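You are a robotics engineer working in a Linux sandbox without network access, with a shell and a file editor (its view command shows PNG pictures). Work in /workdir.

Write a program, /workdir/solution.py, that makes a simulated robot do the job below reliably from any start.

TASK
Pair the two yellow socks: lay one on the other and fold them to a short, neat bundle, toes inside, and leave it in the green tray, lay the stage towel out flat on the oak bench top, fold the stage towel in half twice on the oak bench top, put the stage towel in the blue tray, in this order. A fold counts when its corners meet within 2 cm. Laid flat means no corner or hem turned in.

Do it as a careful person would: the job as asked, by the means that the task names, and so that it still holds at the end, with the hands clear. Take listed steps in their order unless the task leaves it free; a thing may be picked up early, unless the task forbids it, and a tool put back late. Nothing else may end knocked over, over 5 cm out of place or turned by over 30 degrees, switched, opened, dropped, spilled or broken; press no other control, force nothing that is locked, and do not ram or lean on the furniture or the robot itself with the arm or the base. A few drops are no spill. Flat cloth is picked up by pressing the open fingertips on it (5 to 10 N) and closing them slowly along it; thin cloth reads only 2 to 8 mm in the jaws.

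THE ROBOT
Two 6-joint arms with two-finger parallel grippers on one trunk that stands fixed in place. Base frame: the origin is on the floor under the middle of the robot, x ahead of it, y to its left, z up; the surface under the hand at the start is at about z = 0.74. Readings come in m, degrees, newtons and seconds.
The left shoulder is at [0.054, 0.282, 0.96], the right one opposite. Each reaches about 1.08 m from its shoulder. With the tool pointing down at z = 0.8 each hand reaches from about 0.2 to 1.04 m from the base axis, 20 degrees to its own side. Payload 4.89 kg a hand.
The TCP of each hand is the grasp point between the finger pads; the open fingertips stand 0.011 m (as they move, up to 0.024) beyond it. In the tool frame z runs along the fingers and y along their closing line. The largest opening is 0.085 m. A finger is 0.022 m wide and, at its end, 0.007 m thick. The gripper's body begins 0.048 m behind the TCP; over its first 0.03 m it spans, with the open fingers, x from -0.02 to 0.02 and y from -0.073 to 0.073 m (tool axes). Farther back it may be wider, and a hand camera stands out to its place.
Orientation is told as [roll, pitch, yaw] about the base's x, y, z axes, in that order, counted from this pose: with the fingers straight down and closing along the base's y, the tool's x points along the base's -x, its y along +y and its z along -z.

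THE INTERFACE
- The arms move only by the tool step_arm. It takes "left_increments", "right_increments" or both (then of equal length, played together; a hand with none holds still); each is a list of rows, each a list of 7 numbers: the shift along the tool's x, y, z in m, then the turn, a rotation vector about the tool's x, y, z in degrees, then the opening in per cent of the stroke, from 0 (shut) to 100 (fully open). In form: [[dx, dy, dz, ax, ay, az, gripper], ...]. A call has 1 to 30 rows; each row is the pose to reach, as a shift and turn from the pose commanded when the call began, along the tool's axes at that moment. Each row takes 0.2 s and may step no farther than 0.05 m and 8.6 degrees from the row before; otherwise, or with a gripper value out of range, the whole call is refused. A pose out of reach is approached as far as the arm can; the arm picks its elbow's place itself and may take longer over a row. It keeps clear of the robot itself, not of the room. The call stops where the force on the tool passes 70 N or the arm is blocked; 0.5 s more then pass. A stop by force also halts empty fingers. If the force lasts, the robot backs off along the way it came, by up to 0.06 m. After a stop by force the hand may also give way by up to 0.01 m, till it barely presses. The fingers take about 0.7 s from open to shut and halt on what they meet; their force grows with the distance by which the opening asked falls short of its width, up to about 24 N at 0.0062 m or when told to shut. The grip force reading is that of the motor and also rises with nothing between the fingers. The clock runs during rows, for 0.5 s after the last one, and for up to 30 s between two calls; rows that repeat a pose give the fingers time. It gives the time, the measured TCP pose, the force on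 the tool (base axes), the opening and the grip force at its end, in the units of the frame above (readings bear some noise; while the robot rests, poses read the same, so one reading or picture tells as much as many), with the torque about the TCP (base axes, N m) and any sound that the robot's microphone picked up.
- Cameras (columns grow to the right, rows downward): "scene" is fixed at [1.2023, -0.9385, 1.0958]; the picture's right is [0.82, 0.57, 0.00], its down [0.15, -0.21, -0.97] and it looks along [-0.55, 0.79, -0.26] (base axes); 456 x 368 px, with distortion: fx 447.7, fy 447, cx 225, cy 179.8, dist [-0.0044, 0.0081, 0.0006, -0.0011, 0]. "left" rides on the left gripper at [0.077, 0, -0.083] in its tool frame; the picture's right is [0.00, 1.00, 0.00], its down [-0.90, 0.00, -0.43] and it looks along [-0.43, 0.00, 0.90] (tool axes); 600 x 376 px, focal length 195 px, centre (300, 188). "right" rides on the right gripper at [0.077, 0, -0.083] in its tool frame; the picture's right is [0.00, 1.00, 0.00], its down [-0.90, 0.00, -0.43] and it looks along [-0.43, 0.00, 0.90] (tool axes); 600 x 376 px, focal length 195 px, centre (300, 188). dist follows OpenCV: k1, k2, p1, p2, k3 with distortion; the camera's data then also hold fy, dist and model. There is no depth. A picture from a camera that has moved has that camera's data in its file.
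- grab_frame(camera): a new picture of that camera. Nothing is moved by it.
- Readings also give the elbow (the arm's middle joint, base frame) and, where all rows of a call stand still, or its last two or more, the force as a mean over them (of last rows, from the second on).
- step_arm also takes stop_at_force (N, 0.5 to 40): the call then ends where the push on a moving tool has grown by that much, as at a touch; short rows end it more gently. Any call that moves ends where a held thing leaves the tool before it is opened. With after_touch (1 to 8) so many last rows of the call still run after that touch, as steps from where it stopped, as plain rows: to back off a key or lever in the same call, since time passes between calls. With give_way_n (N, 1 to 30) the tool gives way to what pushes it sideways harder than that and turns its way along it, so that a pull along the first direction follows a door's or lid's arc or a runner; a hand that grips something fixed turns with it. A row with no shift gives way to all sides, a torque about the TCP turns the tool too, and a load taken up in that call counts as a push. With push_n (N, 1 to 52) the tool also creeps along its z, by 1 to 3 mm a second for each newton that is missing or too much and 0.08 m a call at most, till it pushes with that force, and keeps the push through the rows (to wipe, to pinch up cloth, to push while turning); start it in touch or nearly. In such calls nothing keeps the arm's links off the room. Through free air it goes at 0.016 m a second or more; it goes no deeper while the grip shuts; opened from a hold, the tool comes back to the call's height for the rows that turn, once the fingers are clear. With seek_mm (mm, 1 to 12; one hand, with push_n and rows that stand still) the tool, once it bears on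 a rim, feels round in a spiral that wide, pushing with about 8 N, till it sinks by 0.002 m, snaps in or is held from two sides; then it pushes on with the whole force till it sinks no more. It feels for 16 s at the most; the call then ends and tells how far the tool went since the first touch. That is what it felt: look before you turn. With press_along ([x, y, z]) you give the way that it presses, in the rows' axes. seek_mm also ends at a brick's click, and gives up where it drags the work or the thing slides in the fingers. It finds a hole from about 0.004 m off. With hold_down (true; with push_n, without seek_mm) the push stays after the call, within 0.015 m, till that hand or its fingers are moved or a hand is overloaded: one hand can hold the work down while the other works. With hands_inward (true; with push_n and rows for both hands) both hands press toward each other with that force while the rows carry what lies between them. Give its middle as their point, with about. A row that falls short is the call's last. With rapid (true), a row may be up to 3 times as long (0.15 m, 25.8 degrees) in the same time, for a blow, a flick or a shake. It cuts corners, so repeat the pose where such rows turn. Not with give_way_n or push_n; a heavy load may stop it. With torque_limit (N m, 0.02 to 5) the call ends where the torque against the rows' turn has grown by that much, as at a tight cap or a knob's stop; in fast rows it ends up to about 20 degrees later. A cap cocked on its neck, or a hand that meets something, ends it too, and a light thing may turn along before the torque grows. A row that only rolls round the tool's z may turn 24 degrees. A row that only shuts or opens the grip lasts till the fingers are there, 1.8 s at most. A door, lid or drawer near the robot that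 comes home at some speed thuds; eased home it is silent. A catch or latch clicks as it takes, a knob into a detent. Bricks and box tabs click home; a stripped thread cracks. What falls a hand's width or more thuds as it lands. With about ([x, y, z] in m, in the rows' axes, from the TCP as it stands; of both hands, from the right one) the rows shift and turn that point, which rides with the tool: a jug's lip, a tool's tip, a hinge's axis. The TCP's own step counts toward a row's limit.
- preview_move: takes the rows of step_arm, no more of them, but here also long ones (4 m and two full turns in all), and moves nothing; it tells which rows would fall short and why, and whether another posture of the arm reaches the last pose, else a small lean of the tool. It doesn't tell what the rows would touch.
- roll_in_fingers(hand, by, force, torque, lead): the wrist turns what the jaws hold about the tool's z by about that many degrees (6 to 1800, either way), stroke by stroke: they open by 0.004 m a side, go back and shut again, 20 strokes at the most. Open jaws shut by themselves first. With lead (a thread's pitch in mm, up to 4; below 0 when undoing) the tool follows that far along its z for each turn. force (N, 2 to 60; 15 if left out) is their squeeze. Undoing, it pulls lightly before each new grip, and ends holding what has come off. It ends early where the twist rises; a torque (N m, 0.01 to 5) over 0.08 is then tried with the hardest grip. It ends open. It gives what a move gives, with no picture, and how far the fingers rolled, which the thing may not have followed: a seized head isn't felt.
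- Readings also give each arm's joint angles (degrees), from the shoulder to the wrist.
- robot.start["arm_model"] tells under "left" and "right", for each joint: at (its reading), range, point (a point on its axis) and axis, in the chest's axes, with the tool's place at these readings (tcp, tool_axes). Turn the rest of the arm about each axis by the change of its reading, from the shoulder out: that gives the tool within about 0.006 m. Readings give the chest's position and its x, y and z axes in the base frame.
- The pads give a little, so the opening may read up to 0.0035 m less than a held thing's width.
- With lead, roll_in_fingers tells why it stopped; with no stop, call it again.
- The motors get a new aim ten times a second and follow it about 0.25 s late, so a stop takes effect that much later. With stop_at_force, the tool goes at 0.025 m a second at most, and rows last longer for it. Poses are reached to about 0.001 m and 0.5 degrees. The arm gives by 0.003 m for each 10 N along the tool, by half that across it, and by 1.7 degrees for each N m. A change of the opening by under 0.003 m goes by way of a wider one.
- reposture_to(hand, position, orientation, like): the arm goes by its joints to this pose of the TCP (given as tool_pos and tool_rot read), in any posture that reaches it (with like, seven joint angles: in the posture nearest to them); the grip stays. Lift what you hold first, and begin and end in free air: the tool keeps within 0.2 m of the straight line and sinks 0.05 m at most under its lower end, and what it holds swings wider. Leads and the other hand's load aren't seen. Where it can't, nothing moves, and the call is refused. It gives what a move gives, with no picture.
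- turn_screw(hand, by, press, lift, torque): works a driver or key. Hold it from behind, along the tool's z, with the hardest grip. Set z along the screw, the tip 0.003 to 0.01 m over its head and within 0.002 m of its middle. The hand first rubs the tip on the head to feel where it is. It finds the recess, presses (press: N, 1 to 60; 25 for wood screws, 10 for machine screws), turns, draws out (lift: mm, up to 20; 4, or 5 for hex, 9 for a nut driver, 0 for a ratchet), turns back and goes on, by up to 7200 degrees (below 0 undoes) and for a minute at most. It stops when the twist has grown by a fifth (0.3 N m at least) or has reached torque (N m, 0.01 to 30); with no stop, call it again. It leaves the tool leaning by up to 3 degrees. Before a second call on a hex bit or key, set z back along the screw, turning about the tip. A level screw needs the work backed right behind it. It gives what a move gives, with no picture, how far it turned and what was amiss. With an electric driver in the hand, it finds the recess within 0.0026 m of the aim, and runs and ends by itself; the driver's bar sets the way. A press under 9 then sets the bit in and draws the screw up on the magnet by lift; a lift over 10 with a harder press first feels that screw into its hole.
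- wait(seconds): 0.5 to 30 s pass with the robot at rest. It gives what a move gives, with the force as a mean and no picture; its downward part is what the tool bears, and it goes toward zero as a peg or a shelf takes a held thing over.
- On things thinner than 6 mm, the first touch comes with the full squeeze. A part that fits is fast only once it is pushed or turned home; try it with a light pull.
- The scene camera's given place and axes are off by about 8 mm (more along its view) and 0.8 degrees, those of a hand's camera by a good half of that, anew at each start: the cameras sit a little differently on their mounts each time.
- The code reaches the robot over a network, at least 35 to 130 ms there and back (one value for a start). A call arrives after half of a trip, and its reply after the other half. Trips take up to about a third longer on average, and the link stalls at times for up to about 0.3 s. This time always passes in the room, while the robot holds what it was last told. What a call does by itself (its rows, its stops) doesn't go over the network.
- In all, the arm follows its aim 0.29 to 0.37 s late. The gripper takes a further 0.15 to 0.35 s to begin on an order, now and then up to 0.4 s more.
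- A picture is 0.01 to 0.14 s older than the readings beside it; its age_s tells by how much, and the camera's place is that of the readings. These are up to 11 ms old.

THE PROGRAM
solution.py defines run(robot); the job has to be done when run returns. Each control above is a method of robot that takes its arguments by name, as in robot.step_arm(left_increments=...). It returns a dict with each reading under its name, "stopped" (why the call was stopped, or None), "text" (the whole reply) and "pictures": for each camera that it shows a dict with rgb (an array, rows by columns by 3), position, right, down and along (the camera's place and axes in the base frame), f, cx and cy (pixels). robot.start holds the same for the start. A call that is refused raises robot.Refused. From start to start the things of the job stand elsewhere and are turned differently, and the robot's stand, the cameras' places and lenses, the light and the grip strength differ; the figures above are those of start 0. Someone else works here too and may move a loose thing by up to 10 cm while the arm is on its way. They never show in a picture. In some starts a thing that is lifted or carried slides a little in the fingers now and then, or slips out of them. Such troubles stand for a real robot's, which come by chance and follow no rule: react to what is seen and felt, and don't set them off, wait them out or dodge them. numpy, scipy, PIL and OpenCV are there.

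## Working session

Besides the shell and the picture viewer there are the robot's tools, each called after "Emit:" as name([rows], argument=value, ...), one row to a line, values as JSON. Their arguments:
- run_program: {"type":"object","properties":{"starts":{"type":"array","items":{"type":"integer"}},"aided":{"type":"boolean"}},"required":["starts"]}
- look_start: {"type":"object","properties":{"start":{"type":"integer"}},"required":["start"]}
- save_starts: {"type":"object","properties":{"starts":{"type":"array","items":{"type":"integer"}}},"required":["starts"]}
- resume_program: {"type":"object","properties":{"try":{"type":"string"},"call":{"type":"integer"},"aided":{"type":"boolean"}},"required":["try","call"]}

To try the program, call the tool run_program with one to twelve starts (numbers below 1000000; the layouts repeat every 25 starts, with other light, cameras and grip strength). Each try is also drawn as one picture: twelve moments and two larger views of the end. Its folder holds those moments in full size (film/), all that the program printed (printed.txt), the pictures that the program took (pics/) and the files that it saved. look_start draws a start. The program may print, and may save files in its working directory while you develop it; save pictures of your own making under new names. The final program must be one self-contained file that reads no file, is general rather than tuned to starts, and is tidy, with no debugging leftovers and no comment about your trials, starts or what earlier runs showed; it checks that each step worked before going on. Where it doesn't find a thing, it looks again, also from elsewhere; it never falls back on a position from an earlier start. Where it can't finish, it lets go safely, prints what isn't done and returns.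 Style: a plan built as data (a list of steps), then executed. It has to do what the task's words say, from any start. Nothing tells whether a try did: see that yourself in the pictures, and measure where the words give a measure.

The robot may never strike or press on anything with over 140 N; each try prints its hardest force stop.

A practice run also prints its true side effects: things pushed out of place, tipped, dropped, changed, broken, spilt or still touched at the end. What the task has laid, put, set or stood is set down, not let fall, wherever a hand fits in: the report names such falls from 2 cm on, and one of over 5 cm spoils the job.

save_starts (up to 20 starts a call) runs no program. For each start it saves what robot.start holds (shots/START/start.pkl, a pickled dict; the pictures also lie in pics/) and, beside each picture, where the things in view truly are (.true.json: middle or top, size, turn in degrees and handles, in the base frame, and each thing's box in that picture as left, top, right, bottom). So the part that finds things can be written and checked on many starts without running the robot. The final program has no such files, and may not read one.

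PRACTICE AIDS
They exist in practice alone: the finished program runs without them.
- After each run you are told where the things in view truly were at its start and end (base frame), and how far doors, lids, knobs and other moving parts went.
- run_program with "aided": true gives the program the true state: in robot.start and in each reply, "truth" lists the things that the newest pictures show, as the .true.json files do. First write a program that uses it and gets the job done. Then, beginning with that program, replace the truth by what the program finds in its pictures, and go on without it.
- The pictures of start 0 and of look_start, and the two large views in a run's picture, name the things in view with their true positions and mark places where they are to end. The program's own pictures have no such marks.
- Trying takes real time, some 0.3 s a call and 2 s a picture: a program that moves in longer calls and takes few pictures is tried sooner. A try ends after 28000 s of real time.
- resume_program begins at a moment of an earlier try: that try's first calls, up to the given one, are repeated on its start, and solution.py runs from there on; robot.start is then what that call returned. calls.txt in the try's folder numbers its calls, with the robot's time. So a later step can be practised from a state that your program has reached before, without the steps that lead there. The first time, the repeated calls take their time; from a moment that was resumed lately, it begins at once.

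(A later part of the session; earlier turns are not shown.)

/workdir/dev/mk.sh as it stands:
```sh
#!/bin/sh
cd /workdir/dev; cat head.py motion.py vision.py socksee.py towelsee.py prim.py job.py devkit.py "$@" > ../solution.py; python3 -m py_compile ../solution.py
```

```bash
cd /workdir/dev; cat job.py
```

```text
# ---------------------------------------------------------------- the boxes

GOOD, ROUGH, BAD = "good", "rough", "bad"
BOXES = {"blue": ("right", "blue", 0.035, 0.045), "green": ("right", "green", 0.035, 0.022),
         "basket": ("left", "grey", 0.07, 0.1)}


def box_in(place, name, picture):
    hand, colour, height, least = BOXES[name]
    return find_box(picture, place.cameras[hand], colour, height, least)


def find_boxes(place):
    """Finds the trays and the basket, and learns the cameras' colours and mounts on the way."""
    sources = {}
    for x, aside, z in ((0.8, 0.37, 1.22), (0.72, 0.47, 1.25), (0.8, 0.25, 1.15)):
        place.arms.move({hand: Pose((x, aside * LEFTWARD[hand]), z) for hand in HANDS}, {"rows": 1})
        for hand in {BOXES[name][0] for name in BOXES if name not in sources}:
            picture = place.picture(hand)
            place.cameras[hand].learn_colours(picture)
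            sources |= {name: picture for name in BOXES
                        if BOXES[name][0] == hand and name not in sources and box_in(place, name, picture)}
        if len(sources) == len(BOXES):
            break
    else:
        raise Setback("a tray or the basket is not in sight")
    place.boxes = {name: box_in(place, name, picture) for name, picture in sources.items()}
    place.middle = free_middle(place, ("blue", "green"))
    for hand in HANDS:
        for x in (0.76, 0.68, 0.84):
            place.go_over(hand, (x, place.middle), 0.25, gap=FULL_GAP)
            if place.cameras[hand].learn_mount(place.picture(hand)):
                break
    place.boxes = {name: box_in(place, name, picture) or place.boxes[name] for name, picture in sources.items()}
    log({n: (b.centre, b.half * 2, heading(b.axes[0])) for n, b in place.boxes.items()}, [c.shift for c in place.cameras.values()])  # dev


def free_middle(place, trays):
    """The middle of the free strip between these trays and the basket."""
    return (max(place.boxes[name].point(a, 1)[1] for name in trays for a in (-1, 1))
            + min(place.boxes["basket"].point(a, -1)[1] for a in (-1, 1))) / 2


def boxes_known(place):
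    return GOOD if len(place.boxes) == len(BOXES) else BAD


def tray_again(place, name):
    """Looks whether a tray still stands where it did; what the hand holds may hide it."""
    known = place.boxes[name]
    for height in (None, 0.55):
        if height:
            pose = place.arms.pose["right"]
            place.arms.move({"right": pose.but(xy=(min(pose.xy[0], 0.78), pose.xy[1]), z=BENCH + height - 0.1)}, {"rows": 1})
        box = box_in(place, name, place.picture("right"))
        log("tray again", box and (box.centre - known.centre, box.half - known.half))  # dev
        if box and np.abs(box.half - known.half).max() < 0.009:
            if dist(box.centre, known.centre) > 0.015:
                place.boxes[name] = box
            break
    return place.boxes[name]


def stow(place, grip, length, name, sense, thickness):
    """Lifts a pinched packet, draws it in over a tray's side wall (sense 1 is leftward) and lays it down."""
    arms, tray, start = place.arms, place.boxes[name], place.arms.pose["right"]
    hang, high = length - grip.bite.inset, BENCH + length + 0.03
    turn = wrap(heading(tray.axes[1] * sense) - heading(grip.out))
    pose = Pose(tray.point(0, 1, 0.12), high, start.side + turn)
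    lifts = ((0.15, BENCH + 0.02 + 0.5 * hang), (0.5, BENCH + 0.02 + 0.87 * hang), (0.7, high))
    arms.move(*[{"right": start.but(xy=start.xy - grip.out * hang * back, z=z), "pace": 0.03} for back, z in lifts],
              {"right": pose}, {"rows": 1})
    tray = tray_again(place, name)
    inward = tray.axes[1] * sense
    wall, end = tray.point(0, -sense), tray.centre + inward * (length / 2 + 0.004 - grip.bite.inset)
    path = ((wall - inward * 0.03, BENCH + 0.025 + hang), (wall + inward * 0.28 * hang, tray.top + 0.55 * hang),
            (end - inward * 0.22 * hang, tray.top + 0.015), (end, BENCH + 0.005 + thickness))
    arms.move({"right": pose.but(xy=wall - inward * 0.05)},
              *[{"right": pose.but(xy=xy, z=z), "pace": 0.025} for xy, z in path])
    place.release({"right": inward}, arms.gap("right") + 0.018, 0.03)
    place.expect(tray.centre, 0.28, BENCH + thickness)


def lies_in(tray, outline):
    return tray.outside(outline).max() < 0.004


# ---------------------------------------------------------------- the socks

SOCK_AREA = cv2.contourArea(np.float32(Sock.SHAPE))
SOCK_HOLDS, HOLLOW = ((0.016, 0.041), (0.288, 0.175)), 116
TOE, TOE_RADIUS, TOE_BED = np.array([0.303, 0.148]), 0.035, np.array([0.088, 0.005])


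def see_flat_socks(place, count):
    top, cloth = place.find("socks", 0.003)
    socks = sorted(find_socks(top, count), key=lambda sock: sock.outline()[:, 0].mean())
    log("socks", [(s.origin, s.turn, s.mirror, s.misfit) for s in socks], top.area(cloth) / SOCK_AREA)  # dev
    if len(socks) < count:
        raise Setback("the socks do not lie flat")
    return top, cloth, socks


def toe_fold(place, sock):
    """The best grip on the toe, and the pose in which it lays the toe on the leg; None if there is no room."""
    crease, normal = sock.point((TOE + TOE_BED) / 2), unit(sock.point(TOE) - sock.point(TOE_BED))
    options = []
    for hand, angle in product(HANDS, (45, 25, 65)):
        out = sock.way(angle)
        turn = 2 * wrap(heading(normal) - heading(out))
        grip = place.best((Grip(hand, sock.point(TOE) + out * TOE_RADIUS, out, Bite(0.04, 0.055, roll), flip)
                           for roll, flip in product((8, 4), (1, -1))), 180 - turn / 2)
        if grip:
            xy = grip.shut.xy - 2 * normal * ((grip.shut.xy - crease) @ normal)
            goal = in_reach(hand, Pose(xy, BENCH + 0.016, grip.open.side + turn))
            if overreach(hand, goal) < 0.002 and abs(goal.side - arm_heading(hand, xy) - 180) < 165:
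                cost = np.linalg.norm(grip.open.lean) + 0.4 * np.linalg.norm(goal.lean) + 0.4 * abs(angle - 45)
                options.append((cost, grip, goal.but(lean=(0, 0)), way(heading(out) + turn + 180)))
    return min(options, key=lambda option: option[0])[1:] if options else None


def stack_socks(place):
    """Takes the nearer sock by cuff and toe, lets it hang, and lays it on the farther one."""
    arms = place.arms
    for tries_left in (2, 1, 0):
        place.expect((0.81, place.middle), 0.48)
        top, cloth, (upper, lower) = see_flat_socks(place, 2)
        if toe_fold(place, lower) or not tries_left:
            break
        spot = lower.point((0.045, 0.0))
        place.nudge(spot, unit(spot - lower.point((0.175, 0.045))) * 0.03, BENCH + 0.003)
    holds = dict(zip(HANDS, sorted(SOCK_HOLDS, key=lambda own: -upper.point(own)[1])))
    grips = [place.best((Grip(hand, upper.point(own) + shift * unit(upper.point((0.15, 0.1)) - upper.point(own)),
                              upper.way(HOLLOW), Bite(0.02, 0.035, 6 - 100 * shift), flip)
                         for flip, shift in product((1, -1), (0.0, 0.012))), 180 + 90 * LEFTWARD[hand])
             for hand, own in holds.items()]
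    if None in grips:
        raise Setback("no room to take the sock")
    place.hover(*grips, z=0.88)
    place.confirm(grips[1], "socks", top, cloth)
    place.pinch(grips, BENCH + 0.002, 0.0011)
    holds = {grip.hand: (grip.edge - upper.origin) @ upper.axes.T for grip in grips}

    def over(sock, back, height):
        out = sock.way(HOLLOW)
        return {hand: Pose(sock.point(own) - out * (0.03 + back), BENCH + height, facing(arms.pose[hand], out))
                for hand, own in holds.items()}

    arms.move(over(upper, 0.02, 0.06), over(upper, 0.07, 0.13), over(upper, 0.1, 0.18), over(lower, 0.15, 0.18), {"rows": 2})
    arms.move(*[over(lower, 0.15 * (1 - np.cos(t)), 0.009 + 0.125 * np.sin(t)) for t in np.radians(range(90, -1, -18))],
              pace=0.025)
    place.release({hand: lower.way(HOLLOW) for hand in HANDS}, 0.016, 0.028, 0.004)
    place.expect((0.81, place.middle), 0.48)


def socks_stacked(place):
    top, cloth = place.find("socks", 0.003)
    spread = top.area(cloth) / SOCK_AREA
    log("stacked", spread)  # dev
    return GOOD if 0.85 < spread < 1.4 else BAD


def turn_over(place, hand, goal, out, opening):
    """Carries the held end over in an arc, like a page, and leaves it there."""
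    start = place.arms.pose[hand]
    arc = [(start.toward(goal, (1 - np.cos(t)) / 2), np.sin(t)) for t in np.radians([25, 50, 75, 100, 125, 150, 180])]
    place.arms.move(*[{hand: pose.but(z=pose.z + 0.3 * dist(start.xy, goal.xy) * lift)} for pose, lift in arc], pace=0.03)
    place.release({hand: out}, opening, 0.04, 0.004)


def fold_toes(place):
    """Folds both feet back along the legs."""
    top, cloth = place.find("socks", 0.003)
    pair = next(iter(find_socks(top, 1)), None)
    fold = pair and toe_fold(place, pair)
    if not fold:
        raise Setback("no way to take the toes")
    grip, goal, out = fold
    place.pair = pair
    place.hover(grip)
    place.confirm(grip, "socks", top, cloth)
    place.pinch([grip], BENCH + 0.002, 0.003 if place.wary else 0.0011)
    place.expect(pair.point((0.14, 0.03)), 0.32, BENCH + 0.01)
    turn_over(place, grip.hand, goal, out, 0.02)


def see_pair(place):
    """The outline of the folded pair in the leg's own axes, which are brought to where the cuffs now are."""
    top, cloth = place.find("socks", 0.003)
    pair, outline = place.pair, top.outline(parts_of(cloth)[0])
    own = (outline - pair.origin) @ pair.axes.T
    cuff = own[own[:, 0] < own[:, 0].min() + 0.03]
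    shift = np.array([cuff[:, 0].min(), (cuff[:, 1].min() + cuff[:, 1].max()) / 2])
    pair.origin = pair.point(shift)
    log("pair", shift, (own - shift).min(0), (own - shift).max(0), top.area(cloth))  # dev
    return top, cloth, own - shift


def toes_folded(place):
    length, width = np.ptp(see_pair(place)[2], axis=0)
    return GOOD if length < 0.28 and width < 0.17 else BAD


def far_end(own, across):
    band = own[np.abs(own[:, 1] - across) < 0.006]
    return band[band[:, 0].argmax()]


def fold_heels(place):
    """Folds the heel end over the toes, first drawing the pair within reach of the hand that serves the tray."""
    top, cloth, own = see_pair(place)
    pair, end = place.pair, far_end(own, 0.015)
    draw = next((d for d in np.arange(0, 0.12, 0.02) if dist(pair.point((0.09 + d, 0)), ARM_BASE["right"]) < 0.96), 0.12)
    hand = min(HANDS, key=lambda h: max(dist(pair.point((u + draw, 0)), ARM_BASE[h]) for u in (0.0, end[0])))
    grip = place.best((Grip(hand, pair.point(end), pair.way(20), Bite(0.04, 0.06, roll), flip)
                       for roll, flip in product((12, 6), (1, -1))), 180)
    if not grip:
        raise Setback("no way to take the heels")
    place.hover(grip)
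    place.confirm(grip, "socks", top, cloth)
    place.pinch([grip], BENCH + 0.004, 0.0055 if place.wary else 0.0011)
    held = place.arms.pose[hand]
    if draw:
        place.arms.move({hand: held.but(xy=held.xy + pair.way(0) * (draw + 0.005))}, pace=0.02)
    place.expect(pair.point((0.08 + draw, 0)), 0.28, BENCH + 0.015)
    turn_over(place, hand, Pose(pair.point((0.04 + draw, 0)), BENCH + 0.028, facing(held, pair.way(175))), pair.way(175), 0.028)


def socks_bundled(place):
    length, width = np.ptp(see_pair(place)[2], axis=0)
    return GOOD if length < 0.16 and width < 0.15 else BAD


def stow_bundle(place):
    """Takes the bundle by its closed end and lays it in the green tray."""
    top, cloth, own = see_pair(place)
    pair = place.pair
    end = far_end(own, np.mean(own[own[:, 0] > own[:, 0].max() - 0.03, 1]))
    grip = place.best((Grip("right", pair.point(end), pair.way(0), Bite(0.045, 0.065, roll), flip)
                       for roll, flip in product((12, 6), (1, -1))), 180)
    if not grip:
        raise Setback("no way to take the bundle")
    place.hover(grip)
    place.confirm(grip, "socks", top, cloth)
    place.pinch([grip], BENCH + 0.004, 0.005, 9.0)
    stow(place, grip, end[0], "green", np.sign(grip.out[1]), 0.026)


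def bundle_stowed(place):
    top, cloth = place.find("socks", 0.003)
    outline = top.outline(cloth)
    log("bundle", 2 * Box(outline, 0).half, place.boxes["green"].outside(outline).max())  # dev
    return GOOD if lies_in(place.boxes["green"], outline) else BAD


# ---------------------------------------------------------------- the towel

HEM_BITE = Bite(0.028, 0.04, 6)
FRONT, HALF_LENGTH = 0.555, TOWEL_LENGTH / 2


def see_sheet(place):
    sheet = Sheet(*place.find("towel", 0.012))
    log("sheet", sheet.corners, "sides", sheet.sides, "size", sheet.size, "blunt", sheet.bluntness, "area", sheet.area)  # dev
    return sheet


def short_edge(top, cloth):
    """The two open corners at the ends of a short edge, by the hand that is to take each."""
    corners = find_corners(top, cloth, towel_in(top, "oak")[1])
    log("corners", [(c.xy, c.score, c.mirror, heading(c.long)) for c in corners])  # dev
    pairs = [(a, b) for a, b in product(corners, corners) if a.mirror < b.mirror and 0.22 < dist(a.xy, b.xy) < 0.32
             and min(a.short @ unit(b.xy - a.xy), b.short @ unit(a.xy - b.xy)) > 0.7 and -30 < heading(a.xy - b.xy) < 140]
    return dict(zip(HANDS, max(pairs, key=lambda pair: pair[0].score + pair[1].score))) if pairs else None


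def corner_grips(place, corners):
    """Grips on the long edges beside both corners that clear the boxes and each other, or None."""
    grips = [place.best((Grip(hand, corner.xy + corner.long * 0.014, -corner.short, bite, LEFTWARD[hand], -corner.long * nod)
                         for bite, nod in product((HEM_BITE, Bite(0.028, 0.037, 3)), (0, 12, 24) if hand == "left" else (0, 8))), 90)
             for hand, corner in corners.items()]
    log("grips", [g and (g.room(place.boxes.values()), g.open.lean, g.bite) for g in grips])  # dev
    if None in grips or not place.arms.reaches(*[{g.hand: g.open.but(z=z) for g in grips} for z in (0.86, 0.8, 0.75)]):
        return None
    return grips


def take_corners(place):
    """Pinches the towel by both ends of a short edge, first sliding it away from walls that leave no room."""
    basket = place.boxes["basket"]
    for _ in range(4):
        if place.towel_out:
            kind, floor = "towel", BENCH + 0.002
        else:
            kind, floor = "heap", BENCH + 0.007
            place.expect(basket.centre - (0.01, 0.05), 0.42, floor)
        top, cloth = place.find(kind, 0.012)
        corners = short_edge(top, cloth)
        if not corners:
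            raise Setback("no two corners of the towel lie open")
        grips = corner_grips(place, corners)
        if grips:
            break
        ends = [corner.xy for corner in corners.values()]
        inward = unit(sum(corner.long for corner in corners.values()))
        if kind == "heap":
            free = (np.array(ends) - basket.centre) @ basket.axes.T
            shift = (np.clip(0.075 - basket.half - free.min(axis=0), 0, 0.04)
                     - np.clip(0.075 - basket.half + free.max(axis=0), 0, 0.04)) @ basket.axes
        else:
            shift = (0.8, place.middle) - np.mean(ends, axis=0)
        place.nudge(np.mean(ends, axis=0) + inward * 0.02, unit(shift + 0.003 * inward) * np.clip(np.linalg.norm(shift), 0.025, 0.05), floor)
    else:
        raise Setback("no room to take the towel")
    place.arms.move(*place.rise(), {"left": grips[0].open.but(z=0.87), "right": place.arms.pose["right"].but(side=grips[1].open.side)})
    place.hover(*grips, z=0.87)
    place.confirm(grips[1], kind, top, cloth)
    place.pinch(grips, floor, 0.0011)


def spread_towel(place):
    """Lets the towel hang from a short edge before the bench, and draws it up over the front edge."""
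    arms, width = place.arms, TOWEL_WIDTH - 2 * HEM_BITE.inset + 0.004
    take_corners(place)
    middle, turn = (arms.pose["left"].xy + arms.pose["right"].xy) / 2, heading(arms.pose["left"].xy - arms.pose["right"].xy)
    lane = free_middle(place, ("blue", "green"))

    def both(x, y, height, angle=90.0):
        return {h: Pose((x, y) + LEFTWARD[h] * way(angle) * width / 2, BENCH + height, 90 + angle) for h in HANDS}

    arms.move({h: arms.pose[h].but(z=0.84) for h in HANDS}, both(*middle - (0.1, 0.03), 0.31, turn + (90 - turn) / 3),
              both(0.6, (2 * middle[1] + lane) / 3 - 0.02, 0.46, 90 - (90 - turn) / 4.5), both(0.5, lane, 0.46), {"rows": 2})
    place.towel_out = True
    place.expect((0.79, lane), 0.44, lengthwise=True)
    end = {h: pose.but(lean=in_reach(h, pose.but(xy=pose.xy + (0, 0.035 * LEFTWARD[h]), gap=0.02), way(0), 45).lean)
           for h, pose in both(FRONT + TOWEL_LENGTH + 0.004, lane, 0.004).items()}
    arms.move(both(0.5, lane, 0.1), both(0.75, lane, 0.064), {h: p.but(xy=p.xy - (0.03, 0), z=p.z + 0.015) for h, p in end.items()},
              {**end, "pace": 0.02}, pace=0.035)
    place.release({hand: way(90 * LEFTWARD[hand]) for hand in HANDS}, 0.018, 0.035)


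def towel_flat(place):
    sheet = see_sheet(place)
    excess = sheet.excess(TOWEL_LENGTH, TOWEL_WIDTH)
    return GOOD if np.abs(excess).max() < 0.018 and sheet.area > 0.95 * TOWEL_LENGTH * TOWEL_WIDTH else BAD


def corner_near(place, hand, guess, outward, z):
    """The towel's corner as this hand's camera sees it from close by."""
    top = place.view(hand, guess, 0.1, z)
    parts = parts_of(place.cloth_in(top, "towel"))
    if not parts:
        raise Setback("a corner of the towel is not in sight")
    outline = top.outline(parts[0])
    corner = sharpened(outline, outline[(outline @ outward).argmax()])
    log("corner", hand, corner, "off", corner - guess)  # dev
    return np.array(corner, float)


def take_edge(place, corners, out, bite, leans, sides, layers):
    """Pinches an edge of the towel with both hands, each beside its corner; gives the pinches' way in from the corners."""
    def grips_at(corners):
        across = unit(corners["right"] - corners["left"])
        grips = [place.best((Grip(h, corners[h] + across * LEFTWARD[h] * 0.019, out, bite, flip, leans[h]) for flip in (1, -1)), sides[h])
                 for h in HANDS]
        if None in grips:
            raise Setback("no room to take the towel's edge")
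        return grips

    grips = grips_at(corners)
    place.arms.move(*place.rise(), {g.hand: g.open.but(xy=g.open.xy + (0, 0.13 * LEFTWARD[g.hand]), z=0.9) for g in grips},
                    {g.hand: g.open.but(z=0.85) for g in grips}, {"rows": 1})
    middle = (corners["left"] + corners["right"]) / 2
    seen = {h: corner_near(place, h, corners[h], out + unit(corners[h] - middle), BENCH + 0.004 * layers) for h in HANDS}
    if max(dist(seen[h], corners[h]) for h in HANDS) < 0.02:
        grips = grips_at(seen)
    elif place.wary:
        raise Setback("the towel has been moved")
    place.pinch(grips, BENCH + 0.001 + 0.001 * layers, 0.0011 if layers == 1 or not place.wary else 0.003)
    return grips


def finish_fold(place, drawn, ahead, span, layers, aside=0.0):
    """Lays the held edge on the opposite one.

    drawn holds where the hands would be with the towel stretched straight behind them. From that and the
    opposite corners follows how much of the span is in the jaws, and so where the hands have to stop.
    """
    arms, start = place.arms, dict(place.arms.pose)
    across = unit(drawn["right"] - drawn["left"])
    corners = {h: corner_near(place, h, drawn[h] + ahead * (span - 0.025) - across * LEFTWARD[h] * 0.019,
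                              ahead - across * LEFTWARD[h], BENCH + 0.004 * layers) for h in HANDS}
    tabs = {h: float(np.clip(span - (corners[h] - drawn[h]) @ ahead, 0.01, 0.06)) for h in HANDS}
    log("tabs", tabs)  # dev
    width = dist(drawn["left"], drawn["right"])
    across = unit(corners["right"] - corners["left"])
    turned = left_of(across) * np.sign(left_of(across) @ ahead)
    middle = (corners["left"] + corners["right"]) / 2 - across * aside
    goal = {h: pose.but(xy=middle - across * LEFTWARD[h] * width / 2 - turned * (tabs[h] + FOLD_BACK[layers]), z=BENCH + 0.002 + 0.009 * layers,
                        side=facing(pose, turned)) for h, pose in start.items()}
    arms.move(*[{h: start[h].toward(goal[h], np.sin(t)).but(z=goal[h].z + (start[h].z - goal[h].z) * np.cos(t) ** 1.3) for h in HANDS}
                for t in np.radians([15, 35, 55, 70, 82, 89.9])], pace=0.025)
    peek(place, "held")  # dev
    place.release({hand: turned for hand in HANDS}, 0.012 + 0.004 * layers, max(tabs.values()) + 0.01)
    peek(place, "released")  # dev
    arms.move({h: p.but(xy=p.xy + (0, 0.12 * LEFTWARD[h]), z=0.9) for h, p in arms.pose.items()})
    return middle - turned * span / 4


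FOLD_BACK = {1: 0.003, 2: 0.003}


def halve_towel(place):
    """Takes the near edge, draws the towel to the front of the bench, and lays that edge on the far one."""
    arms, sheet = place.arms, see_sheet(place)
    corners = {"left": sheet.corners[3], "right": sheet.corners[0]}
    sides = {hand: 180 - 90 * LEFTWARD[hand] for hand in HANDS}
    take_edge(place, corners, -sheet.axes[0], Bite(0.024, 0.038, 6), dict.fromkeys(HANDS, np.zeros(2)), sides, 1)
    width, lane = dist(*(arms.pose[hand].xy for hand in HANDS)) - 0.002, free_middle(place, ("blue",)) - 0.005

    def both(x, height):
        return {h: Pose((x, lane + LEFTWARD[h] * width / 2), BENCH + height, sides[h]) for h in HANDS}

    arms.move(both(0.52, 0.05), both(0.43, 0.06), {"rows": 1}, both(0.49, 0.12), both(0.575, 0.19), {"rows": 1}, pace=0.025)
    drawn = {hand: pose.xy for hand, pose in both(0.43 - 0.015, 0).items()}
    place.expect(finish_fold(place, drawn, way(0), TOWEL_LENGTH, 1, 0.004), 0.34, BENCH + 0.007)


def towel_halved(place):
    excess = see_sheet(place).excess(HALF_LENGTH, TOWEL_WIDTH)
    return GOOD if excess.max() < 0.03 else BAD


def quarter_towel(place):
    """Lays the right edge of the halved towel on its left one, the left hand at the near corner."""
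    arms, sheet = place.arms, see_sheet(place)
    ahead, leftward = sheet.axes
    corners = {"left": sheet.corners[0], "right": sheet.corners[1]}
    leans = {"left": ahead * 28, "right": np.zeros(2)}
    take_edge(place, corners, -leftward, Bite(0.028, 0.043, 6), leans, dict.fromkeys(HANDS, 180), 2)
    start = {hand: arms.pose[hand].but(lean=leans[hand]) for hand in HANDS}

    def both(along, height):
        return {h: pose.but(xy=pose.xy + leftward * along, z=BENCH + height) for h, pose in start.items()}

    arms.move(both(-0.025, 0.018), {"rows": 1}, both(0.0, 0.06), both(0.045, 0.1), both(0.1, 0.115), {"rows": 1}, pace=0.02)
    drawn = {hand: pose.xy for hand, pose in both(-0.028, 0).items()}
    place.expect(finish_fold(place, drawn, leftward, TOWEL_WIDTH, 2), 0.33, BENCH + 0.012)


def towel_quartered(place):
    excess = see_sheet(place).excess(HALF_LENGTH, TOWEL_WIDTH / 2)
    return GOOD if excess.max() < 0.035 else BAD


def stow_towel(place):
    """Takes the packet by its four hems, which keeps the corners together, and lays it in the blue tray."""
    top, cloth = place.find("towel", 0.012)
    sheet = Sheet(top, cloth)
    grip = place.best((Grip("right", sheet.edge_point(1, 2, 0.54), sheet.axes[0], Bite(0.04, 0.055, roll), 1 - 2 * flip)
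                       for roll, flip in product((8, 4), (0, 1))), 270)
    if not grip:
        raise Setback("no way to take the folded towel")
    place.hover(grip)
    place.confirm(grip, "towel", top, cloth)
    place.pinch([grip], BENCH + 0.004, 0.0065 if place.wary else 0.003)
    stow(place, grip, HALF_LENGTH, "blue", -1, 0.019)


def towel_stowed(place):
    sheet = see_sheet(place)
    return GOOD if lies_in(place.boxes["blue"], sheet.outline) else BAD


# ---------------------------------------------------------------- the plan

Step = namedtuple("Step", "name action check")

PLAN = [
    Step("find the trays and the basket", find_boxes, boxes_known),
    Step("lay one sock on the other", stack_socks, socks_stacked),
    Step("fold the toes in", fold_toes, toes_folded),
    Step("fold the socks to a bundle", fold_heels, socks_bundled),
    Step("put the bundle in the green tray", stow_bundle, bundle_stowed),
    Step("lay the towel out flat", spread_towel, towel_flat),
    Step("fold the towel in half", halve_towel, towel_halved),
    Step("fold the towel in half again", quarter_towel, towel_quartered),
    Step("put the towel in the blue tray", stow_towel, towel_stowed),
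]


def attempt(place, step):
    try:
        step.action(place)
        return step.check(place)
    except (Setback, place.robot.Refused) as trouble:
        print(f"{step.name}: {trouble}")
        log("TROUBLE", trouble)  # dev
        place.let_go()
        return None


def run(robot):
    place = Workplace(robot)
    place.towel_out = False
    for index, step in enumerate(PLAN):
        tag(step.action.__name__)  # dev
        for tries in range(3):
            place.wary = tries == 0
            verdict = attempt(place, step)
            log("VERDICT", step.name, verdict)  # dev
            if verdict:
                break
        if verdict != GOOD:
            print("Not done:", "; ".join(step.name for step in PLAN[index:]))
            break
    place.stand_back()
```

```bash
cd /workdir/dev; cat devkit.py
```

```text
# ---- development only
import os, pickle, time
_log = open("log.txt", "w")
def _f(v):
    if isinstance(v, np.ndarray): return np.round(v.astype(float), 3).tolist()
    if isinstance(v, (float, np.floating)): return round(float(v), 3)
    if isinstance(v, dict): return {k: _f(x) for k, x in v.items()}
    if isinstance(v, (list, tuple)): return [_f(x) for x in v]
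    return v
def log(*a): print(*map(_f, a), file=_log, flush=True)
def start_no(): return int(os.getcwd().split("start")[-1].split("_")[0])
WATCH = 3000
_t = [time.time()]
def note(self, part, options):
    r = self.reading; now = time.time()
    f = lambda v, n=1: np.round(v, n).tolist()
    log(f"[{r['t']:.1f} +{now-_t[0]:.0f}] n{len(part)}", options or '', r["stopped"] or '', *[
        f"{h[0]}: {f([*p.xy, p.z], 3)} s{p.side:.0f} l{f(p.lean, 0)} e{f((np.array(r[h+'_tool_pos']) - p.tcp()) * 1000)} F{f(self.force(h))} gap {self.gap(h)*1000:.1f}" for h, p in part[-1].items()])
    _t[0] = now
    extra = [l for l in r["text"].split("\n") if not l.startswith(("t:", "left_", "right_", "chest", "left joints", "right joints", "stopped in"))]
    if extra: log("   NOTE", extra)
_n = [0]
_tag = [""]
def things(t, name): return [x for x in t or [] if x["name"] == name]
def truth_line(t, say=""):
    for q in things(t, "stage towel" if "towel" in _tag[0] else "yellow sock"):
        C = np.array(q["corners"]); m = C[:, :2].mean(0); C = C[np.argsort([(heading(c[:2] - m) + 180) % 360 for c in C])]
        log("   TRUE", say, q["centre"], C, "top", q["top_z"], "sides", np.linalg.norm((np.roll(C, -1, 0) - C)[:, :2], axis=1))
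def peek(place, say): truth_line(place.arms.reading.get("truth"), say)
def snap(place, cam, tag="", **more):
    r = place.robot.grab_frame(camera=cam)
    p = r["pictures"][cam]; _n[0] += 1
    pickle.dump(dict(p, truth=r.get("truth"), **more), open(f"v{_n[0]:03d}_{cam}_{tag}.pkl", "wb"))
    log("look", _n[0], cam, tag); truth_line(r.get("truth"))
    return p
def _picture(self, hand):
    p = snap(self, hand, _tag[0], shift=self.cameras[hand].shift, oak=self.cameras[hand].oak, gap=self.arms.gap(hand), focus=self.focus)
    return {**p, "gap": self.arms.gap(hand)}
Workplace.picture = _picture
def tag(t): _tag[0] = t; log("==", t)
_run = run
def run(robot):
    import signal
    def _out(*a): raise KeyboardInterrupt("watchdog")
    signal.signal(signal.SIGALRM, _out); signal.alarm(WATCH)
    globals().get("main", _run)(robot)
```

```bash
cd /workdir/dev; cat vision.py socksee.py towelsee.py
```

```text
# ---------------------------------------------------------------- seeing

CAMERA_PLACE = np.array([0.077, 0.0, -0.083])
CAMERA_AXES = np.array([[0, 1, 0], [-0.903, 0, -0.43], [-0.43, 0, 0.903]])
OAK = np.log([208.0, 165.0, 117.0])


def disc(radius):
    return cv2.getStructuringElement(cv2.MORPH_ELLIPSE, (2 * radius + 1, 2 * radius + 1))


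def parts_of(mask):
    """The connected parts of a mask, the largest first."""
    count, labels, stats, _ = cv2.connectedComponentsWithStats(mask.astype(np.uint8), connectivity=4)
    return [labels == i + 1 for i in np.argsort(-stats[1:, cv2.CC_STAT_AREA])[:8]]


class Camera:
    """A hand camera, with what has been learnt of its mount and of its colours."""

    def __init__(self):
        self.shift, self.oak = np.zeros(3), OAK

    def learn_colours(self, picture):
        """Takes the commonest oak-like colour on the bench's plane as the one that all others are told from."""
        for spread in (0.22, 0.12, 0.07):
            top = TopView(picture, self, (BENCH_X, (-1.0, 1.0)), BENCH, 0.008)
            like = top.seen & (np.hypot(top.red, top.yellow) < spread) & (np.abs(top.light) < 0.6)
            if like.sum() > 200:
                self.oak = np.median(top.logs[like], axis=0)

    def learn_mount(self, picture):
        """Finds the camera's offset from where the open fingertips appear; tells whether both were plain to see."""
        def pixels(points, shift=0.0):
            seen = (np.array(points) - CAMERA_PLACE - shift) @ CAMERA_AXES.T
            return np.array([picture["cx"], picture["cy"]]) + picture["f"] * seen[:, :2] / seen[:, 2:]

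        bright = picture["rgb"].max(axis=2).astype(np.float32)
        steps = np.arange(-22, 22.1, 0.25)
        shifts = np.stack(np.meshgrid(steps, steps), -1).reshape(-1, 1, 2)
        corners, found = [], []
        for s in (-1, 1):
            pad = [[-0.008, s * 0.0425, 0.011], [0.011, s * 0.0425, 0.011],
                   [0.011, s * 0.0495, 0.011], [0.011, s * 0.0495, -0.004]]
            line = pixels(pad)
            spots = np.concatenate([np.linspace(a, b, 10)[1:-1] for a, b in zip(line, line[1:])])
            out = np.repeat([-s * left_of(unit(b - a)) for a, b in zip(line, line[1:])], 8, axis=0)
            deep, inside, outside, clear = (
                map_coordinates(bright, (spots + shifts + out * d).transpose(2, 0, 1)[::-1], order=1)
                for d in (-4, -1.5, 1.5, 4))
            score = (np.sqrt(np.clip((outside - inside) / (clear + 10), 0, 1)) - 0.3 * deep / (clear + 10)).mean(axis=1)
            if score.max() < 0.4:
                return False
            corners.append(pad[1])
            found.append(line[1] + shifts[score.argmax(), 0])
        fit = least_squares(lambda shift: (pixels(corners, shift) - found).ravel(), np.zeros(3))
        if np.abs(fit.fun).max() > 1.5 or np.abs(fit.x).max() > 0.016:
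            return False
        self.shift = fit.x
        return True

    def frame(self, picture):
        axes = np.array([picture["right"], picture["down"], picture["along"]])
        return np.array(picture["position"]) + axes.T @ CAMERA_AXES @ self.shift, axes

    def project(self, picture, points):
        place, axes = self.frame(picture)
        seen = (points - place) @ axes.T
        depth = np.maximum(seen[..., 2:], 1e-3)
        return np.array([picture["cx"], picture["cy"]]) + picture["f"] * seen[..., :2] / depth


class TopView:
    """A picture laid out on a level plane, with its colours counted from that of the oak."""

    def __init__(self, picture, camera, window, z, cell=0.002):
        self.origin, self.cell, self.z = np.array([window[0][0], window[1][0]]), cell, z
        self.eye = camera.frame(picture)[0]
        self.grid = np.stack(np.meshgrid(*(np.arange(a, b, cell) for a, b in window), indexing="ij"), -1)
        spots = camera.project(picture, np.dstack([self.grid, np.full(self.grid.shape[:2], z)])).astype(np.float32)
        column, row = spots[..., 0], spots[..., 1]
        height, width = picture["rgb"].shape[:2]
        breadth = np.interp(row, [200, 222, 240, 376], [22, 26, 75, 290]) + 1000 * picture.get("gap", FULL_GAP)
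        fingers = (np.abs(column - picture["cx"]) < breadth) & (row > 200)
        self.seen = (column >= 0) & (column <= width - 1) & (row >= 0) & (row <= height - 1) & ~fingers
        smooth = cv2.GaussianBlur(picture["rgb"].astype(np.float32), (0, 0), 0.7)
        self.logs = np.log(cv2.remap(smooth, column, row, cv2.INTER_LINEAR) + 8)
        r, g, b = np.moveaxis(self.logs - camera.oak, -1, 0)
        self.red, self.yellow, self.light = r - g, g - b, g

    def hide(self, box):
        """Counts a box, and what lies behind it, as unseen."""
        foot = np.array([box.point(a, b, 0.004) for a in (-1, 1) for b in (-1, 1)])
        rim = self.eye[:2] + (foot - self.eye[:2]) * (self.eye[2] - self.z) / max(self.eye[2] - box.top, 0.02)
        self.seen &= ~self.filled(cv2.convexHull(np.vstack([foot, rim]).astype(np.float32))[:, 0])

    def tidy(self, mask, close=0.003, clear=0.003):
        mask = cv2.morphologyEx((mask & self.seen).astype(np.uint8), cv2.MORPH_CLOSE, disc(round(close / self.cell)))
        return cv2.morphologyEx(mask, cv2.MORPH_OPEN, disc(round(clear / self.cell))) > 0

    def coloured(self, name):
        red, yellow, light = self.red, self.yellow, self.light
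        return self.tidy({
            "oak": (np.abs(red) < 0.12) & (np.abs(yellow) < 0.17) & (light > -0.9),
            "sock": (yellow > 0.22) & (np.abs(red) < 0.2) & (light > -0.9),
            "blue": (red < -0.33) & (yellow < -0.42) & (light > -1.5),
            "green": (red < -0.3) & (yellow > -0.25) & (light > -1.7),
            "grey": (np.abs(yellow - self.grey()) < 0.055) & (np.abs(red + 0.23) < 0.11) & (light > -1.3),
        }[name])

    def grey(self):
        """The tint of the basket, the coldest of the neutral things."""
        neutral = self.seen & (np.abs(self.red + 0.23) < 0.1) & (np.abs(self.yellow + 0.41) < 0.13) & (self.light > -1)
        return np.percentile(self.yellow[neutral], 30) if neutral.any() else -0.39

    def area(self, mask):
        return mask.sum() * self.cell ** 2

    def cut_off(self, mask):
        """The share of a shape's edge that borders on the unseen."""
        edge = (cv2.dilate(mask.astype(np.uint8), disc(2)) > 0) & ~mask
        return (edge & ~self.seen).sum() / max(edge.sum(), 1)

    def outline(self, mask):
        lines, _ = cv2.findContours(mask.astype(np.uint8), cv2.RETR_EXTERNAL, cv2.CHAIN_APPROX_NONE)
        return self.origin + max(lines, key=len)[:, 0, ::-1] * self.cell

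    def filled(self, polygon):
        mask = np.zeros(self.seen.shape, np.uint8)
        corners = np.round((np.asarray(polygon) - self.origin)[:, ::-1] / self.cell * 16).astype(np.int32)
        return cv2.fillPoly(mask, [corners], 1, shift=4) > 0

    def at(self, values, points):
        index = np.moveaxis((np.asarray(points) - self.origin) / self.cell, -1, 0)
        return map_coordinates(values.astype(np.float32), index, order=1, mode="nearest")


class Box:
    """An open box on the bench. Its first axis points away from the robot, its second to the left."""

    def __init__(self, points, height):
        (x, y), (a, b), angle = cv2.minAreaRect(np.asarray(points, np.float32) * 1000)
        turn = wrap(angle, 90)
        self.centre, self.top = np.array([x, y]) / 1000, BENCH + height
        self.axes = np.array([way(turn), way(turn + 90)])
        self.half = np.array([a, b] if abs(wrap(angle - turn, 180)) < 45 else [b, a]) / 2000

    def point(self, ahead, left, margin=0.0):
        return self.centre + ((self.half + margin) * [ahead, left]) @ self.axes

    def outside(self, points):
        """How far points lie outside the walls; below zero within them."""
        return (np.abs((np.asarray(points)[..., :2] - self.centre) @ self.axes.T) - self.half).max(axis=-1)

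    def clearance(self, points):
        return np.maximum(np.abs(self.outside(points) + 0.003) - 0.003, points[..., 2] - self.top).min()


def find_box(picture, camera, colour, height, least):
    """The box of that colour: what shows it both at the height of its rim and at that of its foot."""
    rim, foot = (TopView(picture, camera, ((BENCH_X[0], 1.2), (-1.0, 1.0)), BENCH + z, 0.003) for z in (height, 0.002))
    hulls = []
    for top in (rim, foot):
        parts = parts_of(top.coloured(colour))
        if not parts:
            return None
        hulls.append(top.filled(cv2.convexHull(top.outline(parts[0]).astype(np.float32))[:, 0]))
    mask = hulls[0] & hulls[1]
    if rim.area(mask) < least:
        return None
    box = Box(rim.outline(mask), height)
    return box if rim.area(mask) > 0.88 * 4 * box.half.prod() else None

# ---------------------------------------------------------------- socks

class Sock:
    """A sock lying flat. Its own axes start mid-cuff and run down the leg and toward the hollow side."""

    SHAPE = np.array([[0, -41], [190, -43], [220, -31], [245, -6], [337, 124], [336, 166], [315, 182], [262, 169],
                      [192, 66], [170, 52], [140, 44], [0, 41]]) / 1000

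    def __init__(self, origin, turn, mirror):
        self.origin, self.turn, self.mirror = np.array(origin, float), turn, mirror
        self.axes = np.array([way(turn), way(turn + 90 * mirror)])
        self.misfit = 0.0

    def point(self, own):
        return self.origin + np.asarray(own) @ self.axes

    def way(self, own_heading):
        return way(own_heading) @ self.axes

    def outline(self):
        return self.point(self.SHAPE)

    def reversed(self):
        """The same bend with cuff and toe exchanged."""
        return Sock(self.point((0.32, 0.176)), heading(self.way(235)), -self.mirror)


def signed_distance(top, mask):
    inside, outside = (cv2.distanceTransform(m.astype(np.uint8), cv2.DIST_L2, 5) for m in (mask, ~mask))
    return (outside - inside + np.where(mask, 0.5, -0.5)) * top.cell


def settle_sock(top, distance, sock):
    """Shifts and turns a sock's outline until it lies on the edge of the yellow."""
    shape = np.vstack([Sock.SHAPE, Sock.SHAPE[:1]])
    rim = np.concatenate([np.linspace(a, b, int(dist(a, b) / 0.005), endpoint=False) for a, b in zip(shape, shape[1:])])

    def misses(p):
        points = Sock(p[:2], p[2] * 300, sock.mirror).point(rim)
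        return top.at(distance, points) * (top.at(top.seen, points) > 0.99)

    fit = least_squares(misses, [*sock.origin, sock.turn / 300], loss="cauchy", f_scale=0.003, diff_step=1e-4)
    best = Sock(fit.x[:2], fit.x[2] * 300, sock.mirror)
    best.misfit = float(np.minimum(np.abs(fit.fun), 0.008).mean())
    return best


def find_socks(top, count):
    """The flat socks that fit the yellow best."""
    mask = top.coloured("sock")
    distance = signed_distance(top, mask)
    evidence, step, socks = np.where(top.seen, mask * 2.0 - 1, 0).astype(np.float32), 3, []
    size = int(0.23 / (top.cell * step))
    for _ in range(count):
        small = cv2.blur(evidence, (step, step))[::step, ::step]
        best = (0.0, None)
        for mirror in (1, -1):
            for turn in range(0, 360, 5):
                middle = Sock((0, 0), turn, mirror).point((0.175, 0.06))
                corners = Sock(-middle, turn, mirror).outline()[:, ::-1] / (top.cell * step) + size
                stencil = cv2.fillPoly(np.zeros((2 * size + 1,) * 2, np.float32), [np.int32(corners * 16)], 1.0, shift=4)
                score = cv2.filter2D(small, -1, stencil / stencil.sum(), borderType=cv2.BORDER_CONSTANT)
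                if score.max() > best[0]:
                    spot = top.origin + np.array(np.unravel_index(score.argmax(), score.shape)) * top.cell * step
                    best = (score.max(), Sock(spot - middle, turn, mirror))
        if best[0] < 0.55:
            break
        sock = min((settle_sock(top, distance, s) for s in (best[1], best[1].reversed())), key=lambda s: s.misfit)
        evidence[top.filled(sock.outline())] = -0.3
        socks.append(sock)
    return socks

# ---------------------------------------------------------------- towel

TOWEL_WIDTH, TOWEL_LENGTH, STRIPE_INSET = 0.298, 0.436, 0.037


class Corner:
    """A corner of the towel that lies open, with the ways inward along its short and its long edge."""

    def __init__(self, xy, turn, mirror, score=0.0):
        self.xy, self.mirror, self.score = np.array(xy), mirror, score
        self.short, self.long = way(turn), way(turn + 90 * mirror)


def towel_in(top, ground):
    """The towel's shape against the given ground, and its red stripes."""
    stripes = (top.red > -0.04) & (top.yellow < -0.2) & (top.red - top.yellow > 0.3) & top.seen
    if ground == "grey":
        cloth = (top.yellow > top.grey() + 0.045) & (top.yellow < -0.12)
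    else:
        cloth = (top.red + top.yellow < -0.3) & (top.red > -0.33) & (top.light > -0.9)
    return top.tidy(cloth | stripes, 0.004, 0.004), stripes


def find_corners(top, cloth, stripes):
    """Places where two edges meet squarely and a stripe runs beside one of them, the surest first."""
    size = int(0.07 / top.cell)
    offsets = np.stack(np.meshgrid(*[np.arange(-size, size + 1) * top.cell] * 2, indexing="ij"), -1)
    ground, cloth, stripes = (m.astype(np.float32) for m in (top.seen & ~cloth, cloth, stripes))
    poses, best, index = [], np.zeros(cloth.shape, np.float32), np.zeros(cloth.shape, int)

    def share(values, stencil):
        return cv2.filter2D(values, -1, stencil.astype(np.float32) / stencil.sum(), borderType=cv2.BORDER_CONSTANT)

    for mirror in (1, -1):
        for turn in range(0, 360, 6):
            a, b = offsets @ way(turn), offsets @ way(turn + 90 * mirror)
            near, depth = (a < 0.055) & (b < 0.04), np.minimum(a, b)
            score = (share(cloth, near & (depth > 0) & (depth < 0.01)) * share(ground, near & (depth < 0) & (depth > -0.01))) ** 2
            score *= np.clip(0.3 + 1.5 * share(stripes, near & (b > 0) & (np.abs(a - STRIPE_INSET) < 0.007)), 0, 1)
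            index[score > best] = len(poses)
            best = np.maximum(best, score)
            poses.append((turn, mirror))
    corners = []
    while len(corners) < 4 and best.max() > 0.45:
        spot = np.unravel_index(best.argmax(), best.shape)
        corners.append(Corner(top.grid[spot], *poses[index[spot]], best[spot]))
        best[np.linalg.norm(top.grid - top.grid[spot], axis=-1) < 0.04] = 0
    return corners


def sharpened(outline, corner):
    """Where the straight edges on both sides of a rounded corner of an outline meet."""
    index = int(np.linalg.norm(outline - corner, axis=1).argmin())
    lines = []
    for sense in (1, -1):
        run = outline[(index + sense * np.arange(min(40, len(outline) // 4))) % len(outline)]
        run = run[np.abs(np.linalg.norm(run - corner, axis=1) - 0.03) < 0.021]
        if len(run) < 5:
            return np.array(corner)
        dx, dy, x, y = cv2.fitLine(run.astype(np.float32), cv2.DIST_L2, 0, 0.01, 0.01).ravel()
        lines.append((-dy, dx, dx * y - dy * x))
    normals, offsets = np.array(lines)[:, :2], np.array(lines)[:, 2]
    if abs(np.linalg.det(normals)) < 0.7:
        return np.array(corner)
    meeting = np.linalg.solve(normals, offsets)
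    return meeting if dist(meeting, corner) < 0.015 else np.array(corner)


class Sheet:
    """The towel's outline on the bench. Its corners run near right, far right, far left, near left."""

    def __init__(self, top, mask):
        self.outline, self.area = top.outline(mask), top.area(mask)
        frame = Box(self.outline, 0)
        self.centre, self.axes, self.size = frame.centre, frame.axes, 2 * frame.half
        own = (self.outline - self.centre) @ self.axes.T
        tips = [self.outline[(own @ d).argmax()] for d in ((-1, -1), (1, -1), (1, 1), (-1, 1))]
        self.corners = np.array([sharpened(self.outline, tip) for tip in tips], float)
        self.sides = np.linalg.norm(np.roll(self.corners, -1, axis=0) - self.corners, axis=1)
        self.bluntness = max(dist(tip, frame.point(*np.sign((tip - self.centre) @ self.axes.T))) for tip in tips)

    def excess(self, ahead, across):
        """By how much the sides are longer than they should be."""
        return self.sides - [ahead, across, ahead, across]

    def edge_point(self, first, second, share):
        """The point of the outline at that share of the way from one corner to the next."""
        a, b = self.corners[first], self.corners[second]
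        return self.outline[np.linalg.norm(self.outline - (a + (b - a) * share), axis=1).argmin()]
```

```bash
cd /workdir/dev; cat ld.py tv.py pk.py sv.py ex.py; ./mk.sh; ls -la ../solution.py
```

```text
import pickle,glob,sys
def log(*a): pass
exec(''.join(open('/workdir/dev/'+f).read() for f in ['head.py','motion.py','vision.py','socksee.py','towelsee.py','prim.py','job.py']))
def get(f):
    p=pickle.load(open(f,'rb')); c=Camera(); c.shift=p.get('shift',c.shift); c.oak=p.get('oak',c.oak); return p,c
def files(*g): return [f for a in g for f in sorted(glob.glob('/workdir/runs/'+a))]
def pic(top): return np.ascontiguousarray((np.exp(top.logs)-8).clip(0,255).astype(np.uint8)[...,::-1])
def gray(v,lo,hi): return cv2.cvtColor((np.clip((v-lo)/(hi-lo),0,1)*255).astype(np.uint8),cv2.COLOR_GRAY2BGR)
def px(top,P): return np.round((np.asarray(P)-top.origin)[...,::-1]/top.cell).astype(np.int32)
def show(ims,cols,name='a',labels=None,flip=True):
    if flip: ims=[np.ascontiguousarray(i[::-1,::-1]) for i in ims]
    for i,l in zip(ims,labels or []): cv2.putText(i,l,(3,12),0,0.42,(0,255,255),1)
    H=max(i.shape[0] for i in ims);W=max(i.shape[1] for i in ims)
    ims=[cv2.copyMakeBorder(i,0,H-i.shape[0]+2,0,W-i.shape[1]+2,0) for i in ims]
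    while len(ims)%cols: ims.append(ims[0]*0)
    cv2.imwrite('/workdir/view/'+name+'.png',np.vstack([np.hstack(ims[i:i+cols]) for i in range(0,len(ims),cols)]))
def lab(f): return f.split('/')[-2].split('start')[-1]+' '+f.split('/')[-1][1:-4].replace('right','R').replace('left','L')
# tv.py out cols half cell globs : top views centred on the towel
exec(open('/workdir/dev/ld.py').read())
out,cols,half,cell=sys.argv[1],int(sys.argv[2]),float(sys.argv[3]),float(sys.argv[4])
ims=[];L=[]
for f in sorted(files(*sys.argv[5:])):
    p,c=get(f); q=[t for t in p['truth'] or [] if 'towel' in t['name']]
    ctr=np.array(q[0]['centre'][:2]) if q else p['position'][:2]+[.22*(p['position'][2]-.74),0]
    h=max(half,.25) if 'flat' in f or 'basket' in f else max(half,.18) if 'half' in f else half
    t=TopView(p,c,[(ctr[0]-h,ctr[0]+h),(ctr[1]-h,ctr[1]+h)],.747,cell*h/half); im=pic(t)
    im=np.clip(255*(im/np.percentile(im,99.5))**2,0,255).astype(np.uint8)
    for x in np.arange(.5,1.2,.05):
        for y in np.arange(-.8,.7,.05): cv2.drawMarker(im,tuple(map(int,px(t,(x,y)))),(255,60,0),0,3)
    ims.append(im); L.append(lab(f)+' %.2f %.2f'%tuple(ctr))
show(ims,cols,out,L)
# pk.py out cols scale pkl-globs...
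import sys,cv2,numpy as np,glob,os,pickle
out,cols,sc=sys.argv[1],int(sys.argv[2]),float(sys.argv[3])
fs=[f for a in sys.argv[4:] for f in sorted(glob.glob(a))]
ims=[]
for f in fs:
    im=np.ascontiguousarray(pickle.load(open(f,'rb'))['rgb'][...,::-1]); im=cv2.resize(im,None,fx=sc,fy=sc,interpolation=cv2.INTER_AREA if sc<1 else cv2.INTER_CUBIC)
    cv2.putText(im,f.split('/')[-2][-7:]+' '+os.path.basename(f)[:-4],(4,14),0,0.5,(0,255,255),1); ims.append(im)
H=max(i.shape[0] for i in ims);W=max(i.shape[1] for i in ims)
ims=[cv2.copyMakeBorder(i,0,H-i.shape[0],0,W-i.shape[1],0) for i in ims]
while len(ims)%cols: ims.append(ims[0]*0)
cv2.imwrite('/workdir/view/'+out+'.png',np.vstack([np.hstack(ims[i:i+cols]) for i in range(0,len(ims),cols)]))
# sv.py out cols half cell z globs : top views centred on the yellow (or cream with T)
exec(open('/workdir/dev/ld.py').read())
out,cols,half,cell,z=sys.argv[1],int(sys.argv[2]),float(sys.argv[3]),float(sys.argv[4]),float(sys.argv[5])
ims=[];L=[]
for f in sorted(files(*sys.argv[6:])):
    p,c=get(f); t=TopView(p,c,((.5,1.15),(-.8,.4)),z,.004); m=parts_of(t.coloured('sock'))
    ctr=(t.grid[m[0]].min(0)+t.grid[m[0]].max(0))/2 if m else np.array([.8,0])
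    t=TopView(p,c,[(ctr[0]-half*.75,ctr[0]+half*.75),(ctr[1]-half,ctr[1]+half)],z,cell); im=pic(t)
    im=np.clip(255*(im/np.percentile(im,99.5))**1.3,0,255).astype(np.uint8)
    for x in np.arange(.5,1.2,.05):
        for y in np.arange(-.8,.4,.05): cv2.drawMarker(im,tuple(map(int,px(t,(x,y)))),(255,60,0),0,3)
    ims.append(im); L.append(lab(f)+' %.2f %.2f'%tuple(ctr))
show(ims,cols,out,L)
def variant():
    q = open("/workdir/dev/queue.txt").read().split(); open("/workdir/dev/queue.txt", "w").write(" ".join(q[1:])); log("variant", q[0]); print("variant", q[0]); return q[0]
def true_box(t, name, h, grow):
    q = things(t, name)[0]; c = np.array((q.get("top") or q["centre"])[:2]); a = way(q["yaw"]); b = left_of(a)
    return Box([c + a * i * (q["size"][0] / 2 + grow) + b * j * (q["size"][1] / 2 + grow) for i in (-1, 1) for j in (-1, 1)], h)
def resumed(robot):
    B = Bench(robot); t = robot.start["truth"]
    B.boxes = {"blue": true_box(t, "blue tray inside", 0.035, 0.004), "basket": true_box(t, "grey basket", 0.07, 0)}
    B.middle = (B.boxes["blue"].point(0, 1)[1] + B.boxes["basket"].point(0, -1)[1]) / 2
    B.arms.truth = t
    return B
def true_quad(A, say=""):
    q = things(A.truth, "stage towel")[0]; C = np.array(q["corners"]); m = C[:, :2].mean(0)
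    C = C[np.argsort([(heading(c[:2] - m) + 180) % 360 for c in C])]
    line = f"{say} {C.tolist()} top {q['top_z']} sides {np.linalg.norm((C - np.roll(C, 1, 0))[:, :2], axis=1).round(3)}"
    log(line); print(line)
    return C[:, :2]
def best_pinch(B, hand, edge, out, prefer, *a, **k):
    c = [Pinch(hand, edge, out, heading(out) + s, *a, **k) for s in (90, -90)]
    c.sort(key=lambda p: abs(wrap(p.open.side - prefer)))
    log("pinch", hand, edge.round(3), "room", [round(float(p.room(B.boxes.values())), 3) for p in c], c[0].open.side)
    return c[0]
-rw-r--r-- 1 agent agent 63990 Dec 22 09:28 ../solution.py
```

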